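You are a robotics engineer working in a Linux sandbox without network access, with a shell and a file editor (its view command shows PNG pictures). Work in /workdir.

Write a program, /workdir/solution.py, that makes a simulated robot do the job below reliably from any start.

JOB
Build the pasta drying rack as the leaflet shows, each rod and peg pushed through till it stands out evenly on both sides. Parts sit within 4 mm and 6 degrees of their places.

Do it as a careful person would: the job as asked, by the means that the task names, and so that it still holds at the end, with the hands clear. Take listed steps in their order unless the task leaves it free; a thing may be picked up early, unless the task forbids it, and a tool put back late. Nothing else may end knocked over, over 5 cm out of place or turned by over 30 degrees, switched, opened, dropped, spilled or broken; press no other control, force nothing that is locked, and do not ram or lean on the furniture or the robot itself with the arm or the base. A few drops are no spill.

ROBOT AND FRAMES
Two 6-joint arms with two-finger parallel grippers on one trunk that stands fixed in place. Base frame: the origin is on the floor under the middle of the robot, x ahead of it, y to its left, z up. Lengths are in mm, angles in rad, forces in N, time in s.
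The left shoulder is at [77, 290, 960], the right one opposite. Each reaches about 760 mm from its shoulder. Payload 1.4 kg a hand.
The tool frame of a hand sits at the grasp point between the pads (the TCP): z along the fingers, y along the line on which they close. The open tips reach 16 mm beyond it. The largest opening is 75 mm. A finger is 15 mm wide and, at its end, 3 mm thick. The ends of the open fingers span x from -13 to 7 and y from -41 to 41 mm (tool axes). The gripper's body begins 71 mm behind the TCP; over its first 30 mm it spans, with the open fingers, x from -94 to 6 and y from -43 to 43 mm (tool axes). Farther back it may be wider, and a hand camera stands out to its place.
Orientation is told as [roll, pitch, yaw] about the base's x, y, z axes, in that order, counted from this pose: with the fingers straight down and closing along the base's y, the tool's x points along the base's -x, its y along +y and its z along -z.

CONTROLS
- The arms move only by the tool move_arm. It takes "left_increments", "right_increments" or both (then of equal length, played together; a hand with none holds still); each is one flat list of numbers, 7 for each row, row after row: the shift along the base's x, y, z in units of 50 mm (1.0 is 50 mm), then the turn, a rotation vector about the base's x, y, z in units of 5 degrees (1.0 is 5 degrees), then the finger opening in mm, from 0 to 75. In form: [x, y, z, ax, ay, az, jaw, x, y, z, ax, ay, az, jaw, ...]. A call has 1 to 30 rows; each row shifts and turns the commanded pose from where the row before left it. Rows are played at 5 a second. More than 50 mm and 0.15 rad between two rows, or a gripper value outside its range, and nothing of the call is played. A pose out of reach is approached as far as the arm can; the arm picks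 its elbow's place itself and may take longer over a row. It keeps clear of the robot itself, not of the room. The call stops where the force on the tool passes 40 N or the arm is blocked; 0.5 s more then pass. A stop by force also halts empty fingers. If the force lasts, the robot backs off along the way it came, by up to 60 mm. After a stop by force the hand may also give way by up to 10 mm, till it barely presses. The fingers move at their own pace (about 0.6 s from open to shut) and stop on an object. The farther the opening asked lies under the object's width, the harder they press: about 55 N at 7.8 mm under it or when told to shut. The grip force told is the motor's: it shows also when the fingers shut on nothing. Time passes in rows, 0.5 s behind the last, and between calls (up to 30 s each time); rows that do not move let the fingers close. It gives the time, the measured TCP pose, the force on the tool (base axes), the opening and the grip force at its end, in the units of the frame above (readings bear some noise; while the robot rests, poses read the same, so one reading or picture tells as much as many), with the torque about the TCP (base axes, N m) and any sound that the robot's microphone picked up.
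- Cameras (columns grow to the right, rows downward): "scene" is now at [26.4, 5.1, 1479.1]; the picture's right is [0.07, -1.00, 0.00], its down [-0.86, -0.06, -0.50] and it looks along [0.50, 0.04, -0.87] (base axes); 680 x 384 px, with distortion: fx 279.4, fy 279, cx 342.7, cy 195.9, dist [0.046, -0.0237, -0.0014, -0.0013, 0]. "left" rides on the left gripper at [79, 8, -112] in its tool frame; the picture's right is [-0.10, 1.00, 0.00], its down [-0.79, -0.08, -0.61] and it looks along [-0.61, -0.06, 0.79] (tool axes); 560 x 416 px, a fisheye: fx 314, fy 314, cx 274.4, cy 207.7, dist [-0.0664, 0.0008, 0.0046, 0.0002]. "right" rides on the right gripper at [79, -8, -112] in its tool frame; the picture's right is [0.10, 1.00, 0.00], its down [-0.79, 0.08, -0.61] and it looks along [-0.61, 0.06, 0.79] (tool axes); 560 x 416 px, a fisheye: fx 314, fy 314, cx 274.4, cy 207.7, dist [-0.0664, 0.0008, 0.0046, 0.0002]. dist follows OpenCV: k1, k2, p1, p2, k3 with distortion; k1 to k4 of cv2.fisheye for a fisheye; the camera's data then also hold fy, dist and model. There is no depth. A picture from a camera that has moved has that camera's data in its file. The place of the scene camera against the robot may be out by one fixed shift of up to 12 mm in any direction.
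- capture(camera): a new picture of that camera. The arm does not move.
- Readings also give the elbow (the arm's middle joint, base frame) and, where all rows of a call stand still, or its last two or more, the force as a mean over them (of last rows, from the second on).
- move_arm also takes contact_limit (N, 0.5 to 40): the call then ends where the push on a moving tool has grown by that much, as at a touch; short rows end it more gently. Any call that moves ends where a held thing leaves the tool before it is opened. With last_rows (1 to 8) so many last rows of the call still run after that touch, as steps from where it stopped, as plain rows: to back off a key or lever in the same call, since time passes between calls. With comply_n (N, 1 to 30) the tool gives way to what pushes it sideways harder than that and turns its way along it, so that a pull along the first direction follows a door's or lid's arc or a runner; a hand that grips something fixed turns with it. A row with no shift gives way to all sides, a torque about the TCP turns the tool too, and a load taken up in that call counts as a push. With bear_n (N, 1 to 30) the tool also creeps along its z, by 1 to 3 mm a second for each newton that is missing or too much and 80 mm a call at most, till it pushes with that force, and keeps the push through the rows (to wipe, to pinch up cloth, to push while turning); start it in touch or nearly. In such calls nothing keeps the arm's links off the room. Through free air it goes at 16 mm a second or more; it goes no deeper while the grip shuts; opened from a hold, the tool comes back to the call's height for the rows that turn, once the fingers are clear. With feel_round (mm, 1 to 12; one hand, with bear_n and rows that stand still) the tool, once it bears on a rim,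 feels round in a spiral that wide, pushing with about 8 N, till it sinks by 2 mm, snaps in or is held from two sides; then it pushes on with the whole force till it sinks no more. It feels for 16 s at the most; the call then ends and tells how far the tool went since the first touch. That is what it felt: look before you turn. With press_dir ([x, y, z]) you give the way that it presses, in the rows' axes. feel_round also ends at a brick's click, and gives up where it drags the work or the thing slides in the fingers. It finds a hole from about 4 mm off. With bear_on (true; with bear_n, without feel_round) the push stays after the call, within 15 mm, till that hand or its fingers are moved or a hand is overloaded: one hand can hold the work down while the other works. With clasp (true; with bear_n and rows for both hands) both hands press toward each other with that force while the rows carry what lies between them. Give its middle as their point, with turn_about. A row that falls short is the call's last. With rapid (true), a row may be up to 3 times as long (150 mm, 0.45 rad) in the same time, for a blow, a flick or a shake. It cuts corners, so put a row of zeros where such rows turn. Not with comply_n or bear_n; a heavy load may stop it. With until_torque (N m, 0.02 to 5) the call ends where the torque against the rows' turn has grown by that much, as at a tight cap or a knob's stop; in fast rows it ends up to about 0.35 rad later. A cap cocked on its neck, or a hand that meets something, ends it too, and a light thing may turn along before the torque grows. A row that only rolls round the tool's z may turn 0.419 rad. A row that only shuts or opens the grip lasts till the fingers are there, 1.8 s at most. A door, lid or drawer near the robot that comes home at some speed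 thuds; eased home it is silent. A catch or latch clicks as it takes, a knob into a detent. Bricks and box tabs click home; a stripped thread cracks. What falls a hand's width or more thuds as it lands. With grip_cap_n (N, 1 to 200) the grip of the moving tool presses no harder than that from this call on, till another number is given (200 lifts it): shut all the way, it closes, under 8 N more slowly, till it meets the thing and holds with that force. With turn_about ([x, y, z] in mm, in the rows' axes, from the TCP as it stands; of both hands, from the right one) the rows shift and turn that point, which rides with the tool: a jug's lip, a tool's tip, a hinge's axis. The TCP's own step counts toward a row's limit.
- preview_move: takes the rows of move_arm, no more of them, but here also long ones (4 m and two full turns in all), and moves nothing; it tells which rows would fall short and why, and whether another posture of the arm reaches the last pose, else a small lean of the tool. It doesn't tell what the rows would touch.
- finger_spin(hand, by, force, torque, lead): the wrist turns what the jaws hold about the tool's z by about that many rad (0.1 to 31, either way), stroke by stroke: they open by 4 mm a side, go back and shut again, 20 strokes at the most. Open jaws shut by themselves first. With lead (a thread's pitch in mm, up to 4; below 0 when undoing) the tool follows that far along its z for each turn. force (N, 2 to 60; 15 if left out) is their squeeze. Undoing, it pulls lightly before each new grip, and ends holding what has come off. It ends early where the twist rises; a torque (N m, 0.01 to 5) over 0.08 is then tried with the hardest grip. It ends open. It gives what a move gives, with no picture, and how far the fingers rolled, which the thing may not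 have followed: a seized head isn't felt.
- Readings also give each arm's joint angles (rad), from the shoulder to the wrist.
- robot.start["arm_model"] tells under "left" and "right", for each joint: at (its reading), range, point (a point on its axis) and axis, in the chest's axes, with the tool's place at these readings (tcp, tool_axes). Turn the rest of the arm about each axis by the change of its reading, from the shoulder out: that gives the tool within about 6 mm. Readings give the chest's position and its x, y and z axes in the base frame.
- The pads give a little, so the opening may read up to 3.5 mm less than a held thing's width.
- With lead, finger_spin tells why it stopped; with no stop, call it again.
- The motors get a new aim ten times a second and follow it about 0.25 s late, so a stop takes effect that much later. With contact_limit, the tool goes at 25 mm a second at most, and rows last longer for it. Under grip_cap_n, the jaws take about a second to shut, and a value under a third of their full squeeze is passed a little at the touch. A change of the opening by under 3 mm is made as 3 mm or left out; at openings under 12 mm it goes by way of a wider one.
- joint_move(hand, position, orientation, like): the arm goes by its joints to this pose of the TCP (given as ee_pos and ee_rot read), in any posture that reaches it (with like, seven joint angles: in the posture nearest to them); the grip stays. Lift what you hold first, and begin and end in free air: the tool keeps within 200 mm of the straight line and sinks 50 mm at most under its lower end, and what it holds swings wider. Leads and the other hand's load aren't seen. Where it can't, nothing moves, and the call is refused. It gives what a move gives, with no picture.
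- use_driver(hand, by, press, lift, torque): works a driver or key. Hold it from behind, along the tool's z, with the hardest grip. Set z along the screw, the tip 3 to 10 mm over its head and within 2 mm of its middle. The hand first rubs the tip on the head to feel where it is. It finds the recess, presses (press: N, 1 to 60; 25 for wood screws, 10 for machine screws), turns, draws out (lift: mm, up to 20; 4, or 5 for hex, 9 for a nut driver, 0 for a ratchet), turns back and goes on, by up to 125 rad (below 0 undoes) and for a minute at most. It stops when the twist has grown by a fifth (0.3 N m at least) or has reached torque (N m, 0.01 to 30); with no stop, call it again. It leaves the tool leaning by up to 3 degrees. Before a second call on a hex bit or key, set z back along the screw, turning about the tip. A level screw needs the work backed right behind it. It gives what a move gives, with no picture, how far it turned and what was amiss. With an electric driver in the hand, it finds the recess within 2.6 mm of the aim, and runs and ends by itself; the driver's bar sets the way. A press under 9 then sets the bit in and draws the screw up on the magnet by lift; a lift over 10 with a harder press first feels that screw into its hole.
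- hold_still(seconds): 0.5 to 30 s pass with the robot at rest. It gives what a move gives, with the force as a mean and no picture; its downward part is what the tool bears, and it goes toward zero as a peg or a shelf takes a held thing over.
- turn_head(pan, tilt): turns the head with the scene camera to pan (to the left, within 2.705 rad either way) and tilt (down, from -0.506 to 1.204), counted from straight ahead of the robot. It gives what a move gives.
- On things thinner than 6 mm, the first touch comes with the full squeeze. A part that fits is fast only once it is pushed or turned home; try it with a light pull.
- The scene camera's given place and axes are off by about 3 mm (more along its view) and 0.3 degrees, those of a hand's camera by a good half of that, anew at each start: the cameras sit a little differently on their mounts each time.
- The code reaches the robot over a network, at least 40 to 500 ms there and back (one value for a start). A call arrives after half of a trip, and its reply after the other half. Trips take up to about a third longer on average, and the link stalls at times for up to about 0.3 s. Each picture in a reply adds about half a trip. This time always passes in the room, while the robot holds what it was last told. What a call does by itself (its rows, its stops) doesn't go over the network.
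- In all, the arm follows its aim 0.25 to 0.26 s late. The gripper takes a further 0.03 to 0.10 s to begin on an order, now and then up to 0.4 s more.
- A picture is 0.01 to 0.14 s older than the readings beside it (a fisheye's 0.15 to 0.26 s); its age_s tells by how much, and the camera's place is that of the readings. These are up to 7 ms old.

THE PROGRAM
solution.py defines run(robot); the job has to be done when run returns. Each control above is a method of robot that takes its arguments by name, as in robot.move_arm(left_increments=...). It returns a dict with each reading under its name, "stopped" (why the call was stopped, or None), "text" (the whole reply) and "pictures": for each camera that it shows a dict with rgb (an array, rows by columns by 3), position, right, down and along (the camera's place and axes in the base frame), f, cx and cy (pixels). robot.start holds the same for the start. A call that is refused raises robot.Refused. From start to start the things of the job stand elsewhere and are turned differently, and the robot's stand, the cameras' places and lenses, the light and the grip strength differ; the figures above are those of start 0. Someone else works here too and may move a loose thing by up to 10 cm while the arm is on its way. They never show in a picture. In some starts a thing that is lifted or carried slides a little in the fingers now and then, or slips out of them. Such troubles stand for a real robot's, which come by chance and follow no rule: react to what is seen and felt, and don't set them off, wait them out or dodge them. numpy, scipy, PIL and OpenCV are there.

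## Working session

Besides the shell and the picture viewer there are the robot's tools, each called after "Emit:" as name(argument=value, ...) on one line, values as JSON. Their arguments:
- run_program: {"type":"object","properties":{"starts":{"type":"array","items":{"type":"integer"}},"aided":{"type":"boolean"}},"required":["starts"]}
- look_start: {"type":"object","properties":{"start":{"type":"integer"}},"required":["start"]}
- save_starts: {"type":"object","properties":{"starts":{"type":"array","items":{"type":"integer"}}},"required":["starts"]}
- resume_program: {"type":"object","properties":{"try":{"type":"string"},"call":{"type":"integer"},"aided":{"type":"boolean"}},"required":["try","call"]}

Start 0 reads:
time_s: 0.0
left_ee_pos: [307.2, 132.1, 1015.5]
left_ee_rot: [-0.026, -0.019, -0.005]
left_force: [0.9, 0.8, 1.3]
left_ft_torque: [-0.01, -0.01, 0.0]
left_finger_gap: 75.0
left_gripper_force: 0.1
left_joint angles: [0.517, 0.229, 0.0, 1.426, 1.457, 1.559, 0.513]
left_elbow: [129.1, 260.0, 1217.2]
right_ee_pos: [265.7, -461.8, 981.4]
right_ee_rot: [-0.004, -0.004, -0.005]
right_force: [0.2, -1.5, -0.4]
right_ft_torque: [0.03, 0.01, 0.03]
right_finger_gap: 75.0
right_gripper_force: 0.1
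right_joint angles: [-0.574, 0.093, 0.0, 1.723, 1.323, 1.573, -0.569]
right_elbow: [96.8, -323.8, 1223.0]
chest position: [-0.1, 0.0, 960.1]
chest axes: [[1.0, 0.0, 0.0], [0.0, 1.0, 0.0], [0.0, 0.0, 1.0]]
head pan, tilt: [0.072, 1.049]
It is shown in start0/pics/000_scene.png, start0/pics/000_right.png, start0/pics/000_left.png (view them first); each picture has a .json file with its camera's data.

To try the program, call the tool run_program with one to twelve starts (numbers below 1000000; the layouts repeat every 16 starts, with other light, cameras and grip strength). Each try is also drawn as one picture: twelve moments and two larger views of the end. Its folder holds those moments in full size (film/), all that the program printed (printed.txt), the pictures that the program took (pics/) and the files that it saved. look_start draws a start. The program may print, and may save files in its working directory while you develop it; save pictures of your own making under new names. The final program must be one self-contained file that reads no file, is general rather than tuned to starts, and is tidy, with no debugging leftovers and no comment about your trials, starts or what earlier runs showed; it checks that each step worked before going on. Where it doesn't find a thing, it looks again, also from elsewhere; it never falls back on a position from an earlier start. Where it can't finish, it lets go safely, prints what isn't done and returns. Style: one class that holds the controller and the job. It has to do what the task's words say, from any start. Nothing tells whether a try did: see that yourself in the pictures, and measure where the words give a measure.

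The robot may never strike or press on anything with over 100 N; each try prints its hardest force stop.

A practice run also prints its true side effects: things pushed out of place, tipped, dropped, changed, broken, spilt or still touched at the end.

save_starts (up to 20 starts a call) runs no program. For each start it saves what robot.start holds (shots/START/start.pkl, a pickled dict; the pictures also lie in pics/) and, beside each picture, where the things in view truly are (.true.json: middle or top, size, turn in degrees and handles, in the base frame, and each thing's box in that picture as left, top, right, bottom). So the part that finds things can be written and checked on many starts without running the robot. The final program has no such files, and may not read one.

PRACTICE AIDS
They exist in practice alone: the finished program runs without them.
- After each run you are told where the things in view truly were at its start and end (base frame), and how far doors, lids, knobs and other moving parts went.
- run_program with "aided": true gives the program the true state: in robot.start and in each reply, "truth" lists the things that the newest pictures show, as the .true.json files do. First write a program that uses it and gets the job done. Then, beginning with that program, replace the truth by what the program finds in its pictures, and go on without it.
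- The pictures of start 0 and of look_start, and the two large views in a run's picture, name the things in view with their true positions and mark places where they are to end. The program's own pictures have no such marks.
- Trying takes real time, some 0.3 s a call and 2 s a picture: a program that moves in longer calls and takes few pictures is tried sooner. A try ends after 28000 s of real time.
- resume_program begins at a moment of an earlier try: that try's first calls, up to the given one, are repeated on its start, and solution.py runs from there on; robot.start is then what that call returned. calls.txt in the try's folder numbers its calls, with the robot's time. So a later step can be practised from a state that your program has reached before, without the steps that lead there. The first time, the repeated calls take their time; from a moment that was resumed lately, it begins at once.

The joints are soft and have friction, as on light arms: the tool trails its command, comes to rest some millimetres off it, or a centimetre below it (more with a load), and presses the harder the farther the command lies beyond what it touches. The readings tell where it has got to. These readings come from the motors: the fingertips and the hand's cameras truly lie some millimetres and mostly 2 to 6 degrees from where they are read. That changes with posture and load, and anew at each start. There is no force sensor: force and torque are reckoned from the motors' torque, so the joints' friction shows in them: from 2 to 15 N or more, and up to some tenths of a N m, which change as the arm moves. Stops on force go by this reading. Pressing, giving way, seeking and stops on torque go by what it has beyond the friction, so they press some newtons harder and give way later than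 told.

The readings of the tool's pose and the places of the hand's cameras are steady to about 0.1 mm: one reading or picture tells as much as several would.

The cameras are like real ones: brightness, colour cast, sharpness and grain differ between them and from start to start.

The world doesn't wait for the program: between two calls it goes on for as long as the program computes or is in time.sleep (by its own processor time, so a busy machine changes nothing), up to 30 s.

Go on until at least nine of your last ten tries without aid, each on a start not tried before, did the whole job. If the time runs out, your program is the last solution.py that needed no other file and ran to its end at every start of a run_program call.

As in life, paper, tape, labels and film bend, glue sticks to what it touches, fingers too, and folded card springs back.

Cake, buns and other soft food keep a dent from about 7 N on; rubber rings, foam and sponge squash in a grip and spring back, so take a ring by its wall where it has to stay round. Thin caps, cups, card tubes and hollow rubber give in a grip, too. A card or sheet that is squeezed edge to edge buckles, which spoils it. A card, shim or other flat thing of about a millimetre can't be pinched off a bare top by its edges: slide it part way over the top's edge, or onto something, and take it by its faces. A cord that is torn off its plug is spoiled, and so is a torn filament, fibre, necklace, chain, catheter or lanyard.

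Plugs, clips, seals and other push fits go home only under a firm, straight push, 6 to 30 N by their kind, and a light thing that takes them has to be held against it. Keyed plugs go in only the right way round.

```bash
cd /workdir; ls -laR . | head -50; cat start0/pics/*.json; nproc; free -g; python3 -c "import numpy, scipy, cv2, PIL; print(numpy.__version__, scipy.__version__, cv2.__version__, PIL.__version__)"; python3 --version
```

```text
.:
total 16
drwxr-xr-x  4 agent agent 4096 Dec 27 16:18 .
drwxr-xr-x 22 root  root  4096 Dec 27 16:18 ..
drwxr-xr-x  2 agent agent 4096 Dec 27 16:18 pics
drwxr-xr-x  3 agent agent 4096 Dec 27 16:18 start0

./pics:
total 8
drwxr-xr-x 2 agent agent 4096 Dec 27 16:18 .
drwxr-xr-x 4 agent agent 4096 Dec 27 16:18 ..

./start0:
total 12
drwxr-xr-x 3 agent agent 4096 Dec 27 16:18 .
drwxr-xr-x 4 agent agent 4096 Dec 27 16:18 ..
drwxr-xr-x 2 agent agent 4096 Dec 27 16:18 pics

./start0/pics:
total 936
drwxr-xr-x 2 agent agent   4096 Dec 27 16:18 .
drwxr-xr-x 3 agent agent   4096 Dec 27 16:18 ..
-rw-r--r-- 1 agent agent    274 Jan  1  1970 000_left.json
-rw-r--r-- 1 agent agent 308702 Jan  1  1970 000_left.png
-rw-r--r-- 1 agent agent    273 Jan  1  1970 000_right.json
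-rw-r--r-- 1 agent agent 293310 Jan  1  1970 000_right.png
-rw-r--r-- 1 agent agent    270 Jan  1  1970 000_scene.json
-rw-r--r-- 1 agent agent 331629 Jan  1  1970 000_scene.png
{"position": [226.3, 143.5, 1126.4], "right": [0.1033, 0.9944, -0.0237], "down": [0.7745, -0.0655, 0.6292], "along": [0.6242, -0.0833, -0.7768], "f": 314.0, "cx": 274.4, "cy": 207.7, "fy": 314.0, "dist": [-0.0664, 0.0008, 0.0046, 0.0002], "model": "fisheye", "age_s": 0.222}{"position": [186.1, -468.8, 1093.3], "right": [-0.0915, 0.9958, -0.0041], "down": [0.7857, 0.0748, 0.6141], "along": [0.6117, 0.053, -0.7893], "f": 314.0, "cx": 274.4, "cy": 207.7, "fy": 314.0, "dist": [-0.0664, 0.0008, 0.0046, 0.0002], "model": "fisheye", "age_s": 0.219}{"position": [26.4, 5.1, 1479.1], "right": [0.071, -0.9975, 0.0], "down": [-0.8643, -0.0615, -0.4992], "along": [0.498, 0.0355, -0.8665], "f": 279.4, "cx": 342.7, "cy": 195.9, "fy": 279.0, "dist": [0.046, -0.0237, -0.0014, -0.0013, 0], "model": "radial", "age_s": 0.019}2
               total        used        free      shared  buff/cache   available
Mem:               3           0           3           0           0           3
Swap:              0           0           0
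2.3.5 1.16.1 4.12.0 12.3.0
Python 3.13.15
```

View /workdir/start0/pics/000_scene.png

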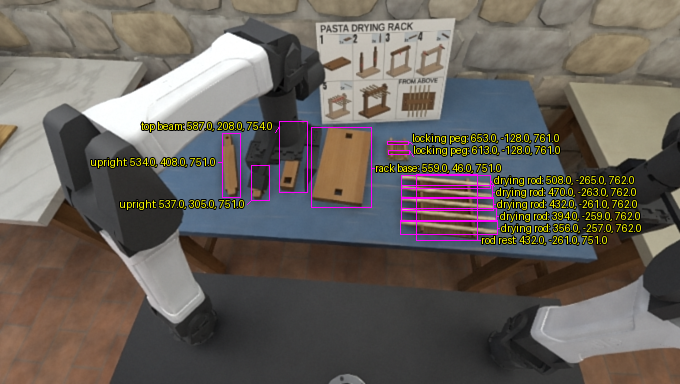

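View /workdir/start0/pics/000_right.png

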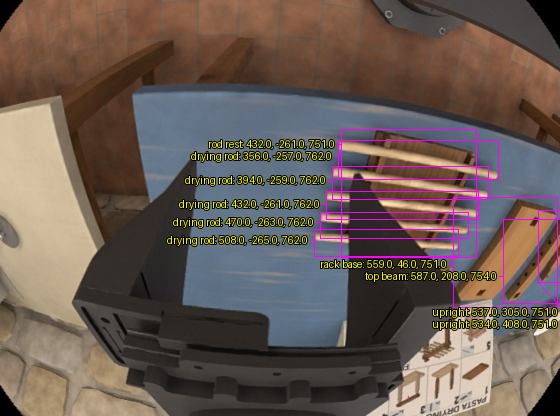

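View /workdir/start0/pics/000_left.png

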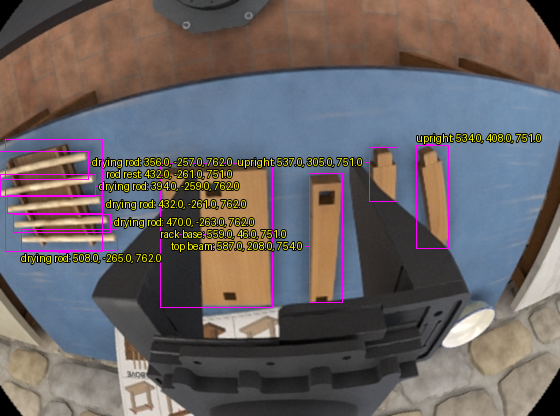

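Emit:
save_starts(starts=[0,1,2,3,4,5,6,7,8,9,10,11,12,13,14,15])

```text
shots/0: start.pkl, pics/000_scene.true.json, pics/000_right.true.json, pics/000_left.true.json
shots/1: start.pkl, pics/000_scene.true.json, pics/000_right.true.json, pics/000_left.true.json
shots/2: start.pkl, pics/000_scene.true.json, pics/000_right.true.json, pics/000_left.true.json
shots/3: start.pkl, pics/000_scene.true.json, pics/000_right.true.json, pics/000_left.true.json
shots/4: start.pkl, pics/000_scene.true.json, pics/000_right.true.json, pics/000_left.true.json
shots/5: start.pkl, pics/000_scene.true.json, pics/000_right.true.json, pics/000_left.true.json
shots/6: start.pkl, pics/000_scene.true.json, pics/000_right.true.json, pics/000_left.true.json
shots/7: start.pkl, pics/000_scene.true.json, pics/000_right.true.json, pics/000_left.true.json
shots/8: start.pkl, pics/000_scene.true.json, pics/000_right.true.json, pics/000_left.true.json
shots/9: start.pkl, pics/000_scene.true.json, pics/000_right.true.json, pics/000_left.true.json
shots/10: start.pkl, pics/000_scene.true.json, pics/000_right.true.json, pics/000_left.true.json
shots/11: start.pkl, pics/000_scene.true.json, pics/000_right.true.json, pics/000_left.true.json
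shots/12: start.pkl, pics/000_scene.true.json, pics/000_right.true.json, pics/000_left.true.json
shots/13: start.pkl, pics/000_scene.true.json, pics/000_right.true.json, pics/000_left.true.json
shots/14: start.pkl, pics/000_scene.true.json, pics/000_right.true.json, pics/000_left.true.json
shots/15: start.pkl, pics/000_scene.true.json, pics/000_right.true.json, pics/000_left.true.json
```

Emit:
look_start(start=1)

```text
time_s: 0.0
left_ee_pos: [303.1, 391.1, 959.0]
left_ee_rot: [0.005, 0.012, 0.002]
left_force: [-0.3, 0.3, 0.0]
left_ft_torque: [-0.01, 0.01, 0.02]
left_finger_gap: 74.9
left_gripper_force: 0.0
left_joint angles: [-0.302, 0.124, 0.0, 1.78, 1.248, 1.58, -0.3]
left_elbow: [110.0, 315.9, 1222.0]
right_ee_pos: [243.7, -596.7, 963.2]
right_ee_rot: [-0.017, -0.005, -0.004]
right_force: [0.0, 0.1, -0.4]
right_ft_torque: [0.01, 0.03, -0.02]
right_finger_gap: 74.9
right_gripper_force: 0.1
right_joint angles: [-0.913, 0.38, 0.0, 1.438, 1.307, 1.578, -0.909]
right_elbow: [132.0, -392.9, 1205.1]
chest position: [0.1, 0.0, 960.0]
chest axes: [[1.0, 0.0, 0.0], [0.0, 1.0, 0.0], [0.0, 0.0, 1.0]]
head pan, tilt: [-0.192, 0.962]
pictures: runs/002_start1/pics/000_scene.png, runs/002_start1/pics/000_right.png, runs/002_start1/pics/000_left.png
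```

```bash
cd /workdir; ls -R shots/0 runs; cat shots/0/pics/000_scene.true.json; echo; python3 -c "
import pickle
s=pickle.load(open('shots/0/start.pkl','rb'))
for k,v in s.items():
    if k=='pictures':
        for c,p in v.items():
            print(c,{a:(b.shape if a=='rgb' else b) for a,b in p.items()})
    else: print(k,repr(v))
"
```

```text
runs:
002_start1

runs/002_start1:
pics

runs/002_start1/pics:
000_left.json
000_left.png
000_right.json
000_right.png
000_scene.json
000_scene.png

shots/0:
pics
start.pkl

shots/0/pics:
000_left.json
000_left.png
000_left.true.json
000_right.json
000_right.png
000_right.true.json
000_scene.json
000_scene.png
000_scene.true.json
{"time_s": 0.0, "things": [{"name": "rack base", "centre": [559.0, 46.0, 751.0], "size": [150.0, 280.0, 22.0], "yaw": -95.0, "tilt": 0, "foot_top_z": [740.0, 762.0], "box": [311, 127, 371, 207]}, {"name": "top beam", "centre": [587.0, 208.0, 754.0], "size": [40.0, 270.0, 28.0], "yaw": -92.0, "tilt": 0, "foot_top_z": [740.0, 768.0], "box": [279, 121, 307, 192]}, {"name": "upright", "centre": [537.0, 305.0, 751.0], "size": [22.0, 36.0, 244.0], "yaw": 6.0, "tilt": 90, "foot_top_z": [740.0, 762.0], "box": [251, 165, 269, 200]}, {"name": "locking peg", "centre": [613.0, -128.0, 761.0], "size": [70.0, 10.0, 10.0], "yaw": -89.0, "tilt": 0, "foot_top_z": [756.0, 766.0], "box": [388, 150, 409, 154]}, {"name": "upright", "centre": [534.0, 408.0, 751.0], "size": [22.0, 36.0, 244.0], "yaw": 20.0, "tilt": 90, "foot_top_z": [740.0, 762.0], "box": [222, 133, 240, 197]}, {"name": "locking peg", "centre": [653.0, -128.0, 761.0], "size": [70.0, 10.0, 10.0], "yaw": -89.0, "tilt": 0, "foot_top_z": [756.0, 766.0], "box": [387, 141, 408, 144]}, {"name": "drying rod", "centre": [356.0, -257.0, 762.0], "size": [260.0, 12.0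, 12.0], "yaw": -93.0, "tilt": 0, "foot_top_z": [756.0, 768.0], "box": [400, 220, 497, 234]}, {"name": "drying rod", "centre": [394.0, -259.0, 762.0], "size": [260.0, 12.0, 12.0], "yaw": -93.0, "tilt": 0, "foot_top_z": [756.0, 768.0], "box": [401, 208, 496, 221]}, {"name": "drying rod", "centre": [432.0, -261.0, 762.0], "size": [260.0, 12.0, 12.0], "yaw": -93.0, "tilt": 0, "foot_top_z": [756.0, 768.0], "box": [401, 197, 493, 210]}, {"name": "drying rod", "centre": [470.0, -263.0, 762.0], "size": [260.0, 12.0, 12.0], "yaw": -93.0, "tilt": 0, "foot_top_z": [756.0, 768.0], "box": [401, 185, 492, 198]}, {"name": "drying rod", "centre": [508.0, -265.0, 762.0], "size": [260.0, 12.0, 12.0], "yaw": -93.0, "tilt": 0, "foot_top_z": [756.0, 768.0], "box": [401, 175, 490, 188]}, {"name": "rod rest", "centre": [432.0, -261.0, 751.0], "size": [164.0, 190.0, 22.0], "yaw": -93.0, "tilt": 0, "foot_top_z": [740.0, 762.0], "box": [416, 174, 477, 240]}]}
stopped None
text 'time_s: 0.0\nleft_ee_pos: [307.2, 132.1, 1015.5]\nleft_ee_rot: [-0.026, -0.019, -0.005]\nleft_force: [0.9, 0.8, 1.3]\nleft_ft_torque: [-0.01, -0.01, 0.0]\nleft_finger_gap: 75.0\nleft_gripper_force: 0.1\nleft_joint angles: [0.517, 0.229, 0.0, 1.426, 1.457, 1.559, 0.513]\nleft_elbow: [129.1, 260.0, 1217.2]\nright_ee_pos: [265.7, -461.8, 981.4]\nright_ee_rot: [-0.004, -0.004, -0.005]\nright_force: [0.2, -1.5, -0.4]\nright_ft_torque: [0.03, 0.01, 0.03]\nright_finger_gap: 75.0\nright_gripper_force: 0.1\nright_joint angles: [-0.574, 0.093, 0.0, 1.723, 1.323, 1.573, -0.569]\nright_elbow: [96.8, -323.8, 1223.0]\nchest position: [-0.1, 0.0, 960.1]\nchest axes: [[1.0, 0.0, 0.0], [0.0, 1.0, 0.0], [0.0, 0.0, 1.0]]\nhead pan, tilt: [0.072, 1.049]'
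time_s 0.0
left_ee_pos [307.2, 132.1, 1015.5]
left_ee_rot [-0.026, -0.019, -0.005]
left_force [0.9, 0.8, 1.3]
left_ft_torque [-0.01, -0.01, 0.0]
left_finger_gap 75.0
left_gripper_force 0.1
left_joint angles [0.517, 0.229, 0.0, 1.426, 1.457, 1.559, 0.513]
left_elbow [129.1, 260.0, 1217.2]
right_ee_pos [265.7, -461.8, 981.4]
right_ee_rot [-0.004, -0.004, -0.005]
right_force [0.2, -1.5, -0.4]
right_ft_torque [0.03, 0.01, 0.03]
right_finger_gap 75.0
right_gripper_force 0.1
right_joint angles [-0.574, 0.093, 0.0, 1.723, 1.323, 1.573, -0.569]
right_elbow [96.8, -323.8, 1223.0]
chest position [-0.1, 0.0, 960.1]
chest axes [[1.0, 0.0, 0.0], [0.0, 1.0, 0.0], [0.0, 0.0, 1.0]]
head pan, tilt [0.072, 1.049]
scene {'position': array([  26.4,    5.1, 1479.1]), 'right': array([ 0.071 , -0.9975,  0.    ]), 'down': array([-0.8643, -0.0615, -0.4992]), 'along': array([ 0.498 ,  0.0355, -0.8665]), 'f': 279.4, 'cx': 342.7, 'cy': 195.9, 'fy': 279.0, 'dist': array([ 0.046 , -0.0237, -0.0014, -0.0013,  0.    ]), 'model': 'radial', 'age_s': 0.019, 'rgb': (384, 680, 3)}
right {'position': array([ 186.1, -468.8, 1093.3]), 'right': array([-0.0915,  0.9958, -0.0041]), 'down': array([0.7857, 0.0748, 0.6141]), 'along': array([ 0.6117,  0.053 , -0.7893]), 'f': 314.0, 'cx': 274.4, 'cy': 207.7, 'fy': 314.0, 'dist': array([-0.0664,  0.0008,  0.0046,  0.0002]), 'model': 'fisheye', 'age_s': 0.219, 'rgb': (416, 560, 3)}
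left {'position': array([ 226.3,  143.5, 1126.4]), 'right': array([ 0.1033,  0.9944, -0.0237]), 'down': array([ 0.7745, -0.0655,  0.6292]), 'along': array([ 0.6242, -0.0833, -0.7768]), 'f': 314.0, 'cx': 274.4, 'cy': 207.7, 'fy': 314.0, 'dist': array([-0.0664,  0.0008,  0.0046,  0.0002]), 'model': 'fisheye', 'age_s': 0.222, 'rgb': (416, 560, 3)}
arm_model {'left': {'at': [0.51732, 0.22881, 0.0, 1.42541, 1.4577, 1.55788, 0.51278], 'range': [[-2.58309, 3.01942], [-1.53589, 2.05949], [0.0, 0.0], [0.03491, 3.05433], [-1.53589, 1.53589], [0.03491, 3.10669], [-2.05949, 2.05949]], 'point': [[60.0, 300.0, -40.9], [77.4, 290.1, 0.0], [77.4, 290.1, 0.0], [129.4, 260.5, 257.1], [346.0, 137.3, 296.5], [382.2, 116.7, 223.7], [348.6, 135.3, 187.2]], 'axis': [[0.0, 0.0, -1.0], [0.4946, 0.8692, 0.0], [0.0, 0.0, 0.0], [0.4946, 0.8692, 0.0], [0.4946, 0.8692, 0.0], [0.8688, -0.4943, 0.0295], [-0.0193, 0.0258, 0.9995]], 'slides': [False, False, False, False, False, False, False], 'tcp': [307.1, 132.1, 55.4], 'tool_axes': [[-0.9998, 0.0046, -0.0194], [0.0051, 0.9997, -0.0257], [0.0193, -0.0258, -0.9995]]}, 'right': {'at': [-0.57474, 0.09268, 0.0, 1.72212, 1.32261, 1.57237, -0.56968], 'range': [[-2.58309, 3.01942], [-1.53589, 2.05949], [0.0, 0.0], [0.03491, 3.05433], [-1.53589, 1.53589], [0.03491, 3.10669], [-2.05949, 2.05949]], 'point': [[60.0, -300.0, -40.9], [76.8, -310.9, 0.0], [76.8, -310.9, 0.0], [97.3, -324.1, 262.9], [309.0, -461.3, 261.9], [342.4, -482.9, 188.0], [309.4, -461.6, 152.6]], 'axis': [[0.0, 0.0, 1.0], [0.5436, 0.8393, 0.0], [0.0, 0.0, 0.0], [0.5436, 0.8393, 0.0], [0.5436, 0.8393, 0.0], [-0.8393, 0.5436, -0.0041], [0.0026, -0.0035, -1.0]], 'slides': [False, False, False, False, False, False, False], 'tcp': [265.7, -461.8, 21.5], 'tool_axes': [[-1.0, 0.005, -0.0026], [0.005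, 1.0, -0.0035], [0.0026, -0.0035, -1.0]]}}
```

View /workdir/runs/002_start1/pics/000_scene.png

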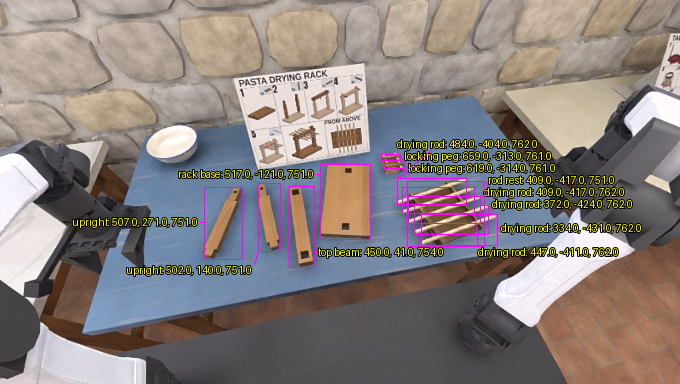

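```bash
cd /workdir; python3 -c "
import json,pickle
import numpy as np
from PIL import Image
for i in range(16):
    T={}
    for c in ['scene','left','right']:
        for t in json.load(open(f'shots/{i}/pics/000_{c}.true.json'))['things']:
            T[(t['name'],tuple(t['centre']))]=t
    print('---',i)
    rods=0
    for t in T.values():
        if t['name']=='drying rod':
            rods+=1
            if rods>1: continue
        print('  ',t['name'],t['centre'],t['size'],t['yaw'],t['tilt'],t['foot_top_z'], {k:v for k,v in t.items() if k not in ('name','centre','size','yaw','tilt','foot_top_z','box')} or '')
    print('   rods',rods)
for k in range(2):
    im=Image.new('RGB',(680*2,384*4))
    for j in range(8):
        im.paste(Image.open(f'shots/{k*8+j}/pics/000_scene.png'),((j%2)*680,(j//2)*384))
    im.save(f'pics/all{k}.png')
"
```

```text
--- 0
   rack base [559.0, 46.0, 751.0] [150.0, 280.0, 22.0] -95.0 0 [740.0, 762.0] 
   top beam [587.0, 208.0, 754.0] [40.0, 270.0, 28.0] -92.0 0 [740.0, 768.0] 
   upright [537.0, 305.0, 751.0] [22.0, 36.0, 244.0] 6.0 90 [740.0, 762.0] 
   locking peg [613.0, -128.0, 761.0] [70.0, 10.0, 10.0] -89.0 0 [756.0, 766.0] 
   upright [534.0, 408.0, 751.0] [22.0, 36.0, 244.0] 20.0 90 [740.0, 762.0] 
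   locking peg [653.0, -128.0, 761.0] [70.0, 10.0, 10.0] -89.0 0 [756.0, 766.0] 
   drying rod [356.0, -257.0, 762.0] [260.0, 12.0, 12.0] -93.0 0 [756.0, 768.0] 
   rod rest [432.0, -261.0, 751.0] [164.0, 190.0, 22.0] -93.0 0 [740.0, 762.0] 
   rods 5
--- 1
   rack base [517.0, -121.0, 751.0] [150.0, 280.0, 22.0] -104.0 0 [740.0, 762.0] 
   top beam [450.0, 41.0, 754.0] [40.0, 270.0, 28.0] 92.0 0 [740.0, 768.0] 
   upright [502.0, 140.0, 751.0] [22.0, 36.0, 244.0] 10.0 90 [740.0, 762.0] 
   locking peg [619.0, -314.0, 761.0] [70.0, 10.0, 10.0] -89.0 0 [756.0, 766.0] 
   upright [507.0, 271.0, 751.0] [22.0, 36.0, 244.0] -16.0 90 [740.0, 762.0] 
   locking peg [659.0, -313.0, 761.0] [70.0, 10.0, 10.0] -89.0 0 [756.0, 766.0] 
   drying rod [334.0, -431.0, 762.0] [260.0, 12.0, 12.0] -80.0 0 [756.0, 768.0] 
   rod rest [409.0, -417.0, 751.0] [164.0, 190.0, 22.0] -80.0 0 [740.0, 762.0] 
   rods 5
--- 2
   rack base [409.0, -81.0, 751.0] [150.0, 280.0, 22.0] 94.0 0 [740.0, 762.0] 
   top beam [435.0, 73.0, 754.0] [40.0, 270.0, 28.0] -93.0 0 [740.0, 768.0] 
   upright [387.0, 165.0, 751.0] [22.0, 36.0, 244.0] 6.0 90 [740.0, 762.0] 
   locking peg [527.0, -302.0, 761.0] [70.0, 10.0, 10.0] -86.0 0 [756.0, 766.0] 
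   upright [376.0, 271.0, 751.0] [22.0, 36.0, 244.0] 8.0 90 [740.0, 762.0] 
   locking peg [567.0, -300.0, 761.0] [70.0, 10.0, 10.0] -86.0 0 [756.0, 766.0] 
   drying rod [282.0, -412.0, 762.0] [260.0, 12.0, 12.0] -89.0 0 [756.0, 768.0] 
   rod rest [358.0, -411.0, 751.0] [164.0, 190.0, 22.0] -89.0 0 [740.0, 762.0] 
   rods 5
--- 3
   rack base [421.0, 91.0, 751.0] [150.0, 280.0, 22.0] -113.0 0 [740.0, 762.0] 
   top beam [381.0, 265.0, 754.0] [40.0, 270.0, 28.0] -91.0 0 [740.0, 768.0] 
   upright [466.0, 364.0, 751.0] [22.0, 36.0, 244.0] 3.0 90 [740.0, 762.0] 
   locking peg [533.0, -134.0, 761.0] [70.0, 10.0, 10.0] -93.0 0 [756.0, 766.0] 
   upright [455.0, 431.0, 751.0] [22.0, 36.0, 244.0] 4.0 90 [740.0, 762.0] 
   locking peg [573.0, -137.0, 761.0] [70.0, 10.0, 10.0] -93.0 0 [756.0, 766.0] 
   drying rod [279.0, -211.0, 762.0] [260.0, 12.0, 12.0] -99.0 0 [756.0, 768.0] 
   rod rest [354.0, -223.0, 751.0] [164.0, 190.0, 22.0] -99.0 0 [740.0, 762.0] 
   rods 5
--- 4
   rack base [479.0, 59.0, 751.0] [150.0, 280.0, 22.0] -78.0 0 [740.0, 762.0] 
   top beam [591.0, 211.0, 754.0] [40.0, 270.0, 28.0] -96.0 0 [740.0, 768.0] 
   upright [563.0, 310.0, 751.0] [22.0, 36.0, 244.0] -4.0 90 [740.0, 762.0] 
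   locking peg [638.0, -107.0, 761.0] [70.0, 10.0, 10.0] -87.0 0 [756.0, 766.0] 
   upright [455.0, 428.0, 751.0] [22.0, 36.0, 244.0] -1.0 90 [740.0, 762.0] 
   locking peg [678.0, -105.0, 761.0] [70.0, 10.0, 10.0] -87.0 0 [756.0, 766.0] 
   drying rod [387.0, -254.0, 762.0] [260.0, 12.0, 12.0] -98.0 0 [756.0, 768.0] 
   rod rest [462.0, -265.0, 751.0] [164.0, 190.0, 22.0] -98.0 0 [740.0, 762.0] 
   peg rest [658.0, -106.0, 750.0] [68.0, 80.0, 21.0] -87.0 0 [740.0, 761.0] 
   rods 5
--- 5
   rack base [450.0, -25.0, 751.0] [150.0, 280.0, 22.0] -70.0 0 [740.0, 762.0] 
   top beam [357.0, 165.0, 754.0] [40.0, 270.0, 28.0] -94.0 0 [740.0, 768.0] 
   upright [381.0, 241.0, 751.0] [22.0, 36.0, 244.0] 2.0 90 [740.0, 762.0] 
   locking peg [545.0, -218.0, 761.0] [70.0, 10.0, 10.0] -96.0 0 [756.0, 766.0] 
   upright [400.0, 306.0, 751.0] [22.0, 36.0, 244.0] 4.0 90 [740.0, 762.0] 
   locking peg [585.0, -222.0, 761.0] [70.0, 10.0, 10.0] -96.0 0 [756.0, 766.0] 
   drying rod [301.0, -338.0, 762.0] [260.0, 12.0, 12.0] -90.0 0 [756.0, 768.0] 
   rod rest [377.0, -338.0, 751.0] [164.0, 190.0, 22.0] -90.0 0 [740.0, 762.0] 
   peg rest [565.0, -220.0, 750.0] [68.0, 80.0, 21.0] -96.0 0 [740.0, 761.0] 
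   rods 5
--- 6
   rack base [557.0, -41.0, 751.0] [150.0, 280.0, 22.0] 104.0 0 [740.0, 762.0] 
   top beam [509.0, 122.0, 754.0] [40.0, 270.0, 28.0] -81.0 0 [740.0, 768.0] 
   upright [528.0, 214.0, 751.0] [22.0, 36.0, 244.0] 5.0 90 [740.0, 762.0] 
   locking peg [639.0, -253.0, 761.0] [70.0, 10.0, 10.0] -97.0 0 [756.0, 766.0] 
   upright [544.0, 313.0, 751.0] [22.0, 36.0, 244.0] -11.0 90 [740.0, 762.0] 
   locking peg [678.0, -257.0, 761.0] [70.0, 10.0, 10.0] -97.0 0 [756.0, 766.0] 
   drying rod [416.0, -336.0, 762.0] [260.0, 12.0, 12.0] -92.0 0 [756.0, 768.0] 
   rod rest [492.0, -339.0, 751.0] [164.0, 190.0, 22.0] -92.0 0 [740.0, 762.0] 
   rods 5
--- 7
   rack base [507.0, -36.0, 751.0] [150.0, 280.0, 22.0] 77.0 0 [740.0, 762.0] 
   top beam [448.0, 150.0, 754.0] [40.0, 270.0, 28.0] -98.0 0 [740.0, 768.0] 
   upright [388.0, 225.0, 751.0] [22.0, 36.0, 244.0] 2.0 90 [740.0, 762.0] 
   locking peg [603.0, -208.0, 761.0] [70.0, 10.0, 10.0] -127.0 0 [756.0, 766.0] 
   upright [448.0, 381.0, 751.0] [22.0, 36.0, 244.0] 36.0 90 [740.0, 762.0] 
   locking peg [635.0, -233.0, 761.0] [70.0, 10.0, 10.0] -127.0 0 [756.0, 766.0] 
   drying rod [329.0, -322.0, 762.0] [260.0, 12.0, 12.0] -77.0 0 [756.0, 768.0] 
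   rod rest [403.0, -305.0, 751.0] [164.0, 190.0, 22.0] -77.0 0 [740.0, 762.0] 
   peg rest [619.0, -221.0, 750.0] [68.0, 80.0, 21.0] -127.0 0 [740.0, 761.0] 
   rods 5
--- 8
   rack base [546.0, -106.0, 751.0] [150.0, 280.0, 22.0] -98.0 0 [740.0, 762.0] 
   top beam [532.0, 42.0, 754.0] [40.0, 270.0, 28.0] -89.0 0 [740.0, 768.0] 
   upright [591.0, 138.0, 751.0] [22.0, 36.0, 244.0] -8.0 90 [740.0, 762.0] 
   locking peg [660.0, -319.0, 761.0] [70.0, 10.0, 10.0] -90.0 0 [756.0, 766.0] 
   upright [566.0, 251.0, 751.0] [22.0, 36.0, 244.0] -12.0 90 [740.0, 762.0] 
   locking peg [700.0, -319.0, 761.0] [70.0, 10.0, 10.0] -90.0 0 [756.0, 766.0] 
   drying rod [373.0, -391.0, 762.0] [260.0, 12.0, 12.0] -100.0 0 [756.0, 768.0] 
   rod rest [448.0, -404.0, 751.0] [164.0, 190.0, 22.0] -100.0 0 [740.0, 762.0] 
   rods 5
--- 9
   rack base [560.0, -60.0, 751.0] [150.0, 280.0, 22.0] 85.0 0 [740.0, 762.0] 
   top beam [577.0, 130.0, 754.0] [40.0, 270.0, 28.0] -97.0 0 [740.0, 768.0] 
   upright [558.0, 218.0, 751.0] [22.0, 36.0, 244.0] 1.0 90 [740.0, 762.0] 
   locking peg [702.0, -270.0, 761.0] [70.0, 10.0, 10.0] -88.0 0 [756.0, 766.0] 
   upright [536.0, 325.0, 751.0] [22.0, 36.0, 244.0] 15.0 90 [740.0, 762.0] 
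   locking peg [742.0, -268.0, 761.0] [70.0, 10.0, 10.0] -88.0 0 [756.0, 766.0] 
   drying rod [436.0, -357.0, 762.0] [260.0, 12.0, 12.0] -90.0 0 [756.0, 768.0] 
   rod rest [512.0, -357.0, 751.0] [164.0, 190.0, 22.0] -90.0 0 [740.0, 762.0] 
   rods 5
--- 10
   rack base [550.0, -123.0, 751.0] [150.0, 280.0, 22.0] 86.0 0 [740.0, 762.0] 
   top beam [542.0, 11.0, 754.0] [40.0, 270.0, 28.0] -86.0 0 [740.0, 768.0] 
   upright [513.0, 102.0, 751.0] [22.0, 36.0, 244.0] 14.0 90 [740.0, 762.0] 
   locking peg [622.0, -337.0, 761.0] [70.0, 10.0, 10.0] -94.0 0 [756.0, 766.0] 
   upright [562.0, 245.0, 751.0] [22.0, 36.0, 244.0] -7.0 90 [740.0, 762.0] 
   locking peg [662.0, -340.0, 761.0] [70.0, 10.0, 10.0] -94.0 0 [756.0, 766.0] 
   drying rod [401.0, -367.0, 762.0] [260.0, 12.0, 12.0] -90.0 0 [756.0, 768.0] 
   rod rest [477.0, -367.0, 751.0] [164.0, 190.0, 22.0] -90.0 0 [740.0, 762.0] 
   rods 5
--- 11
   rack base [518.0, 61.0, 751.0] [150.0, 280.0, 22.0] -86.0 0 [740.0, 762.0] 
   top beam [554.0, 258.0, 754.0] [40.0, 270.0, 28.0] -91.0 0 [740.0, 768.0] 
   upright [565.0, 324.0, 751.0] [22.0, 36.0, 244.0] 1.0 90 [740.0, 762.0] 
   locking peg [610.0, -112.0, 761.0] [70.0, 10.0, 10.0] -89.0 0 [756.0, 766.0] 
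   upright [642.0, 428.0, 751.0] [22.0, 36.0, 244.0] 24.0 90 [740.0, 762.0] 
   locking peg [650.0, -112.0, 761.0] [70.0, 10.0, 10.0] -89.0 0 [756.0, 766.0] 
   drying rod [357.0, -168.0, 762.0] [260.0, 12.0, 12.0] -94.0 0 [756.0, 768.0] 
   rod rest [433.0, -173.0, 751.0] [164.0, 190.0, 22.0] -94.0 0 [740.0, 762.0] 
   peg rest [630.0, -112.0, 750.0] [68.0, 80.0, 21.0] -89.0 0 [740.0, 761.0] 
   rods 5
--- 12
   rack base [444.0, -52.0, 751.0] [150.0, 280.0, 22.0] 108.0 0 [740.0, 762.0] 
   top beam [424.0, 123.0, 754.0] [40.0, 270.0, 28.0] -93.0 0 [740.0, 768.0] 
   upright [488.0, 208.0, 751.0] [22.0, 36.0, 244.0] -7.0 90 [740.0, 762.0] 
   locking peg [546.0, -302.0, 761.0] [70.0, 10.0, 10.0] -66.0 0 [756.0, 766.0] 
   upright [413.0, 321.0, 751.0] [22.0, 36.0, 244.0] 19.0 90 [740.0, 762.0] 
   locking peg [582.0, -286.0, 761.0] [70.0, 10.0, 10.0] -66.0 0 [756.0, 766.0] 
   drying rod [312.0, -333.0, 762.0] [260.0, 12.0, 12.0] -105.0 0 [756.0, 768.0] 
   rod rest [386.0, -353.0, 751.0] [164.0, 190.0, 22.0] -105.0 0 [740.0, 762.0] 
   peg rest [564.0, -294.0, 750.0] [68.0, 80.0, 21.0] -66.0 0 [740.0, 761.0] 
   rods 5
--- 13
   rack base [582.0, -12.0, 751.0] [150.0, 280.0, 22.0] 88.0 0 [740.0, 762.0] 
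   top beam [599.0, 158.0, 754.0] [40.0, 270.0, 28.0] -76.0 0 [740.0, 768.0] 
   upright [549.0, 269.0, 751.0] [22.0, 36.0, 244.0] 1.0 90 [740.0, 762.0] 
   locking peg [656.0, -194.0, 761.0] [70.0, 10.0, 10.0] -89.0 0 [756.0, 766.0] 
   upright [538.0, 353.0, 751.0] [22.0, 36.0, 244.0] -3.0 90 [740.0, 762.0] 
   locking peg [696.0, -193.0, 761.0] [70.0, 10.0, 10.0] -89.0 0 [756.0, 766.0] 
   drying rod [402.0, -238.0, 762.0] [260.0, 12.0, 12.0] -98.0 0 [756.0, 768.0] 
   rod rest [477.0, -248.0, 751.0] [164.0, 190.0, 22.0] -98.0 0 [740.0, 762.0] 
   rods 5
--- 14
   rack base [428.0, 59.0, 751.0] [150.0, 280.0, 22.0] 86.0 0 [740.0, 762.0] 
   top beam [447.0, 182.0, 754.0] [40.0, 270.0, 28.0] 89.0 0 [740.0, 768.0] 
   upright [426.0, 304.0, 751.0] [22.0, 36.0, 244.0] -23.0 90 [740.0, 762.0] 
   locking peg [554.0, -97.0, 761.0] [70.0, 10.0, 10.0] -71.0 0 [756.0, 766.0] 
   upright [495.0, 460.0, 751.0] [22.0, 36.0, 244.0] 0.0 90 [740.0, 762.0] 
   locking peg [592.0, -84.0, 761.0] [70.0, 10.0, 10.0] -71.0 0 [756.0, 766.0] 
   drying rod [326.0, -218.0, 762.0] [260.0, 12.0, 12.0] -91.0 0 [756.0, 768.0] 
   rod rest [402.0, -219.0, 751.0] [164.0, 190.0, 22.0] -91.0 0 [740.0, 762.0] 
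   rods 5
--- 15
   rack base [546.0, 90.0, 751.0] [150.0, 280.0, 22.0] -94.0 0 [740.0, 762.0] 
   top beam [504.0, 240.0, 754.0] [40.0, 270.0, 28.0] -79.0 0 [740.0, 768.0] 
   upright [500.0, 329.0, 751.0] [22.0, 36.0, 244.0] -3.0 90 [740.0, 762.0] 
   locking peg [633.0, -61.0, 761.0] [70.0, 10.0, 10.0] -92.0 0 [756.0, 766.0] 
   upright [510.0, 476.0, 751.0] [22.0, 36.0, 244.0] -2.0 90 [740.0, 762.0] 
   locking peg [673.0, -62.0, 761.0] [70.0, 10.0, 10.0] -92.0 0 [756.0, 766.0] 
   drying rod [382.0, -212.0, 762.0] [260.0, 12.0, 12.0] -83.0 0 [756.0, 768.0] 
   rod rest [457.0, -202.0, 751.0] [164.0, 190.0, 22.0] -83.0 0 [740.0, 762.0] 
   rods 5
```

View /workdir/pics/all0.png

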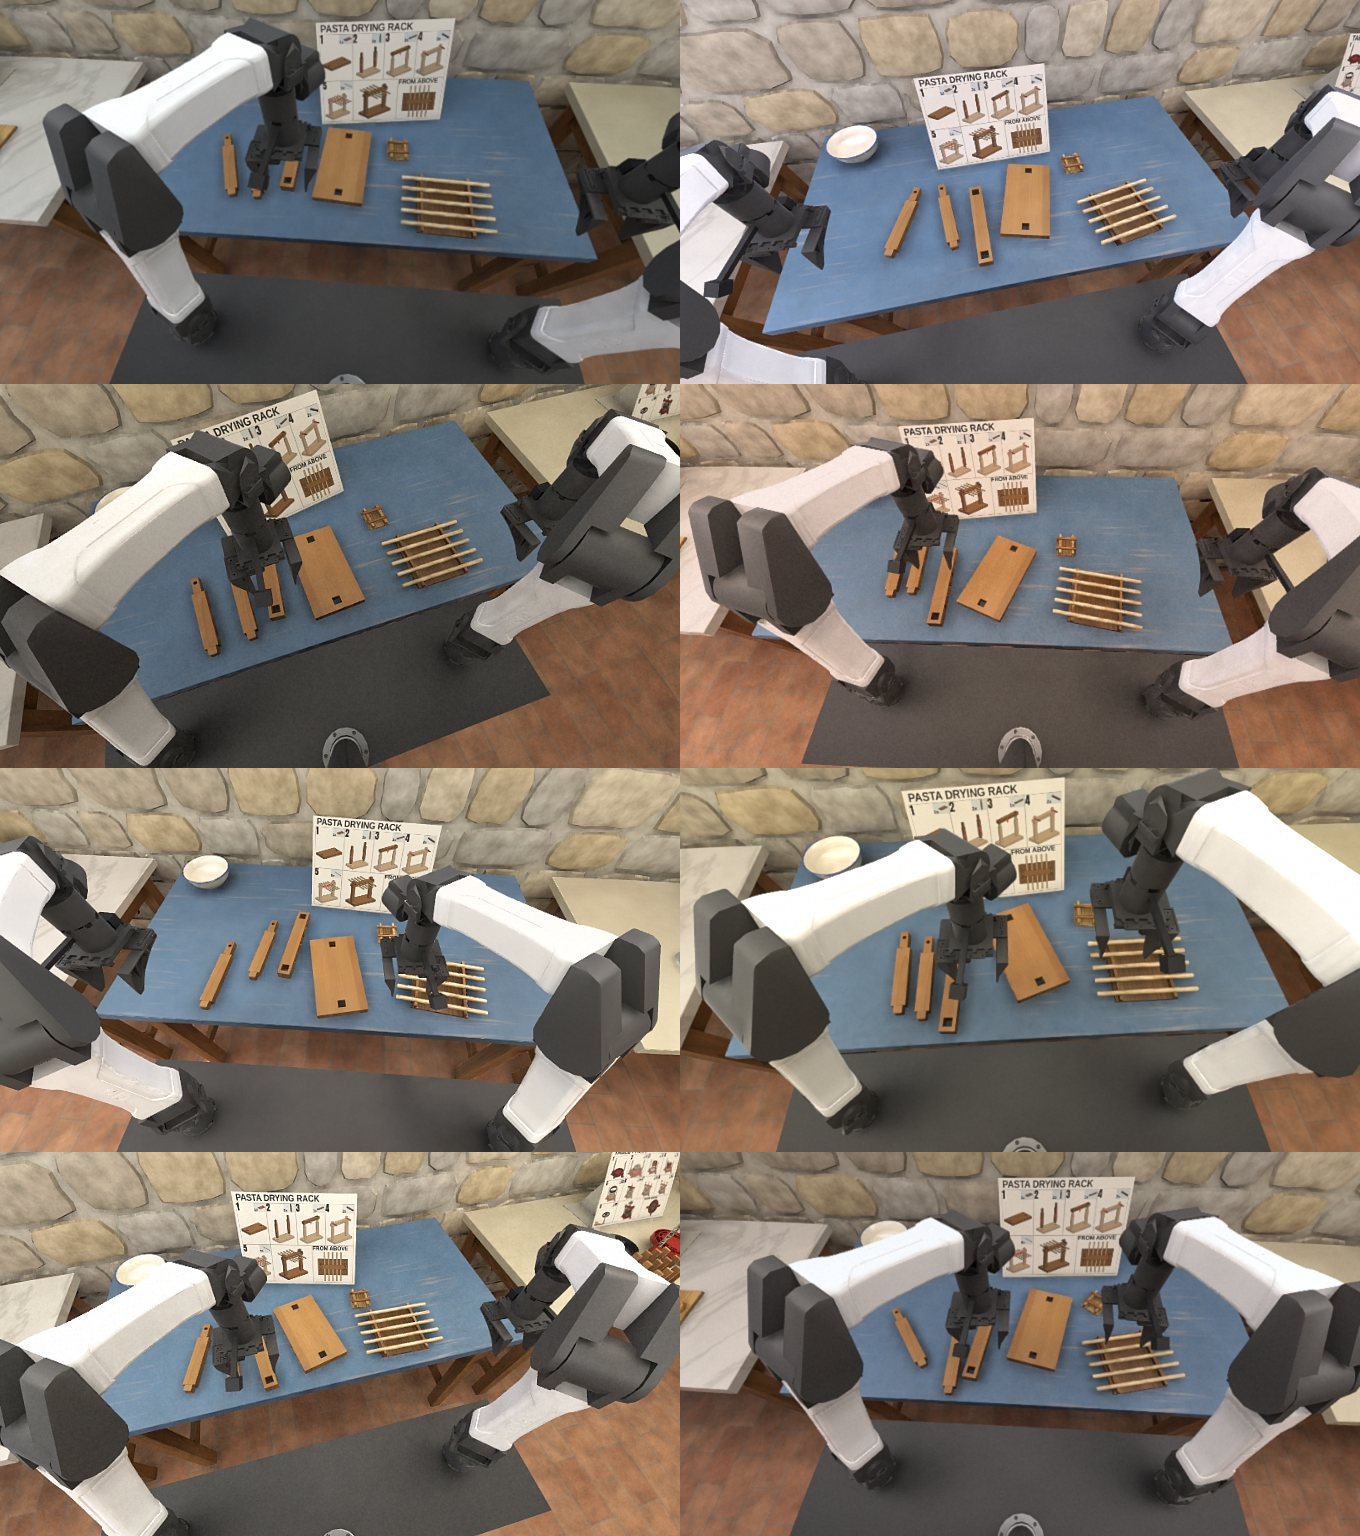

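View /workdir/pics/all1.png

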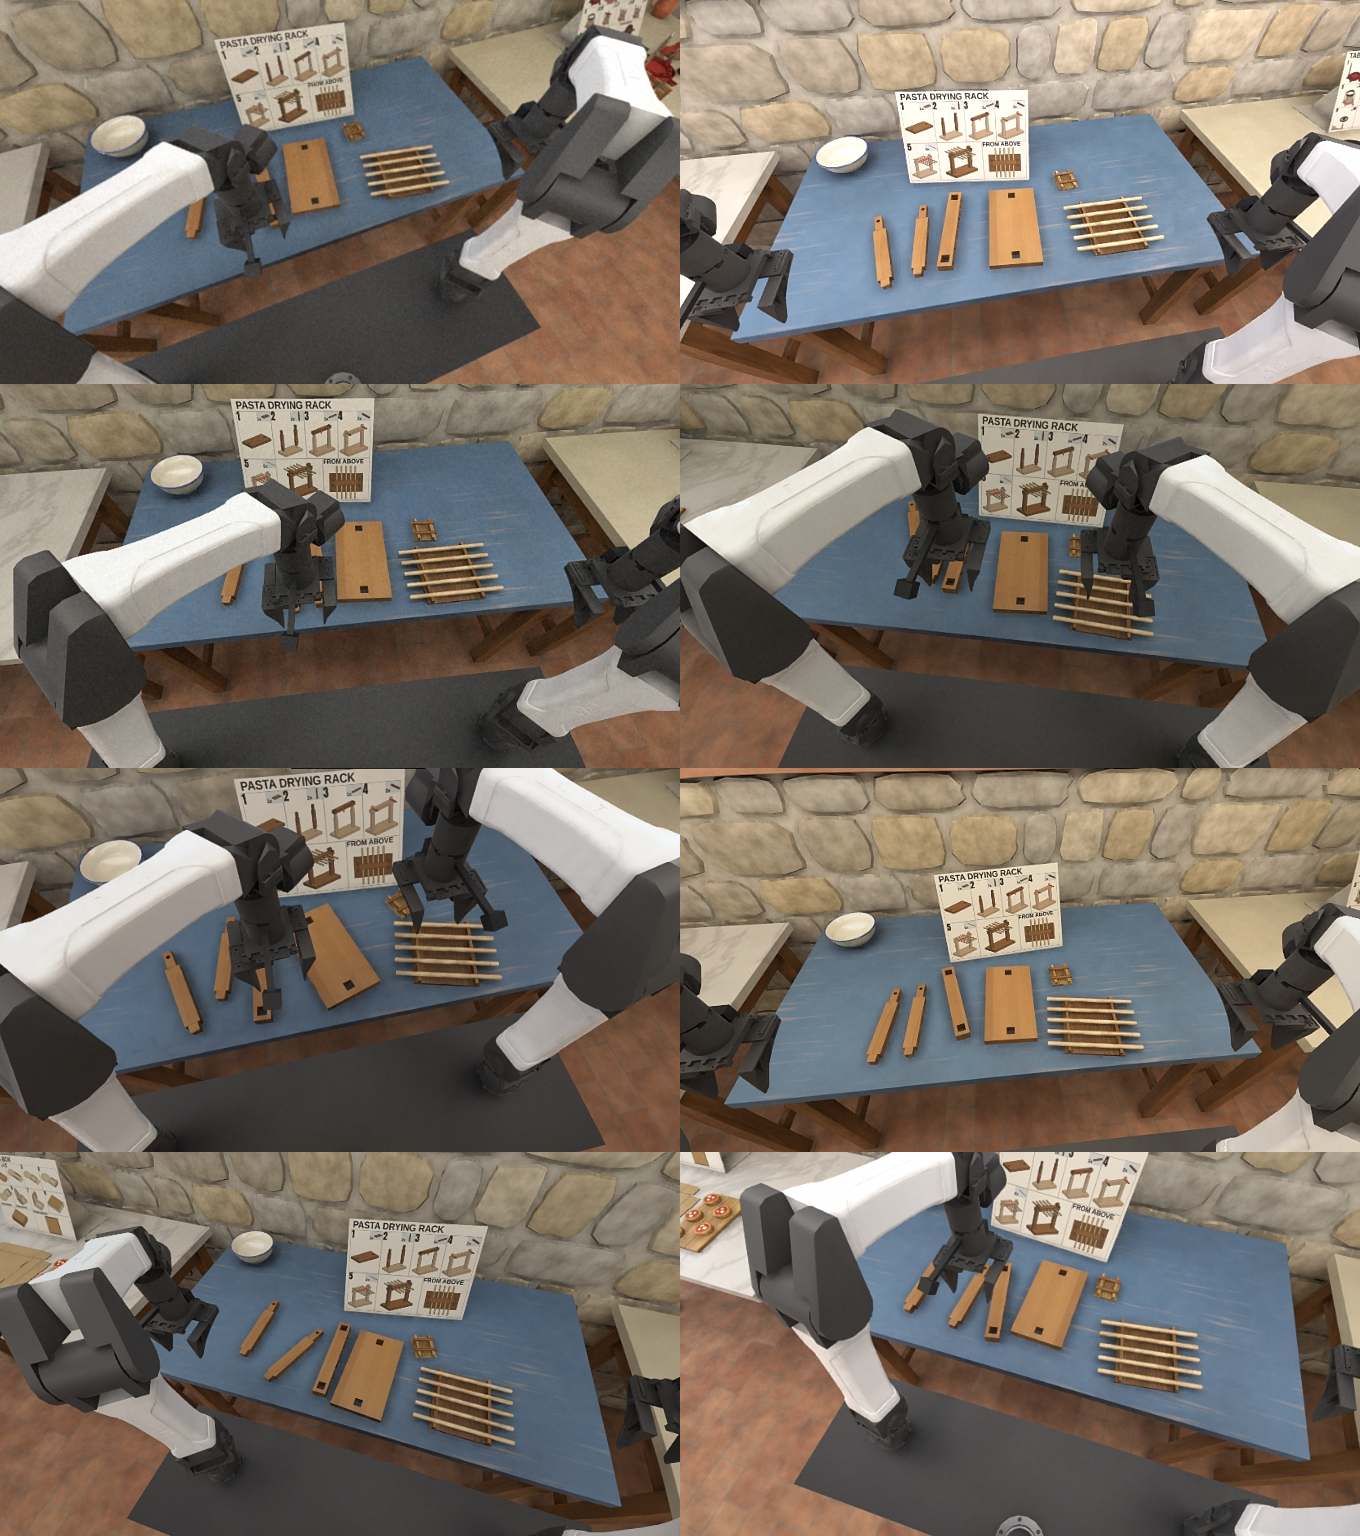

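```bash
cd /workdir; python3 -c "
from PIL import Image
a=Image.open('shots/1/pics/000_scene.png').crop((225,55,380,180)).resize((930,750),Image.BICUBIC)
a.save('pics/leaf.png')
"
```

```text
(no output)
```

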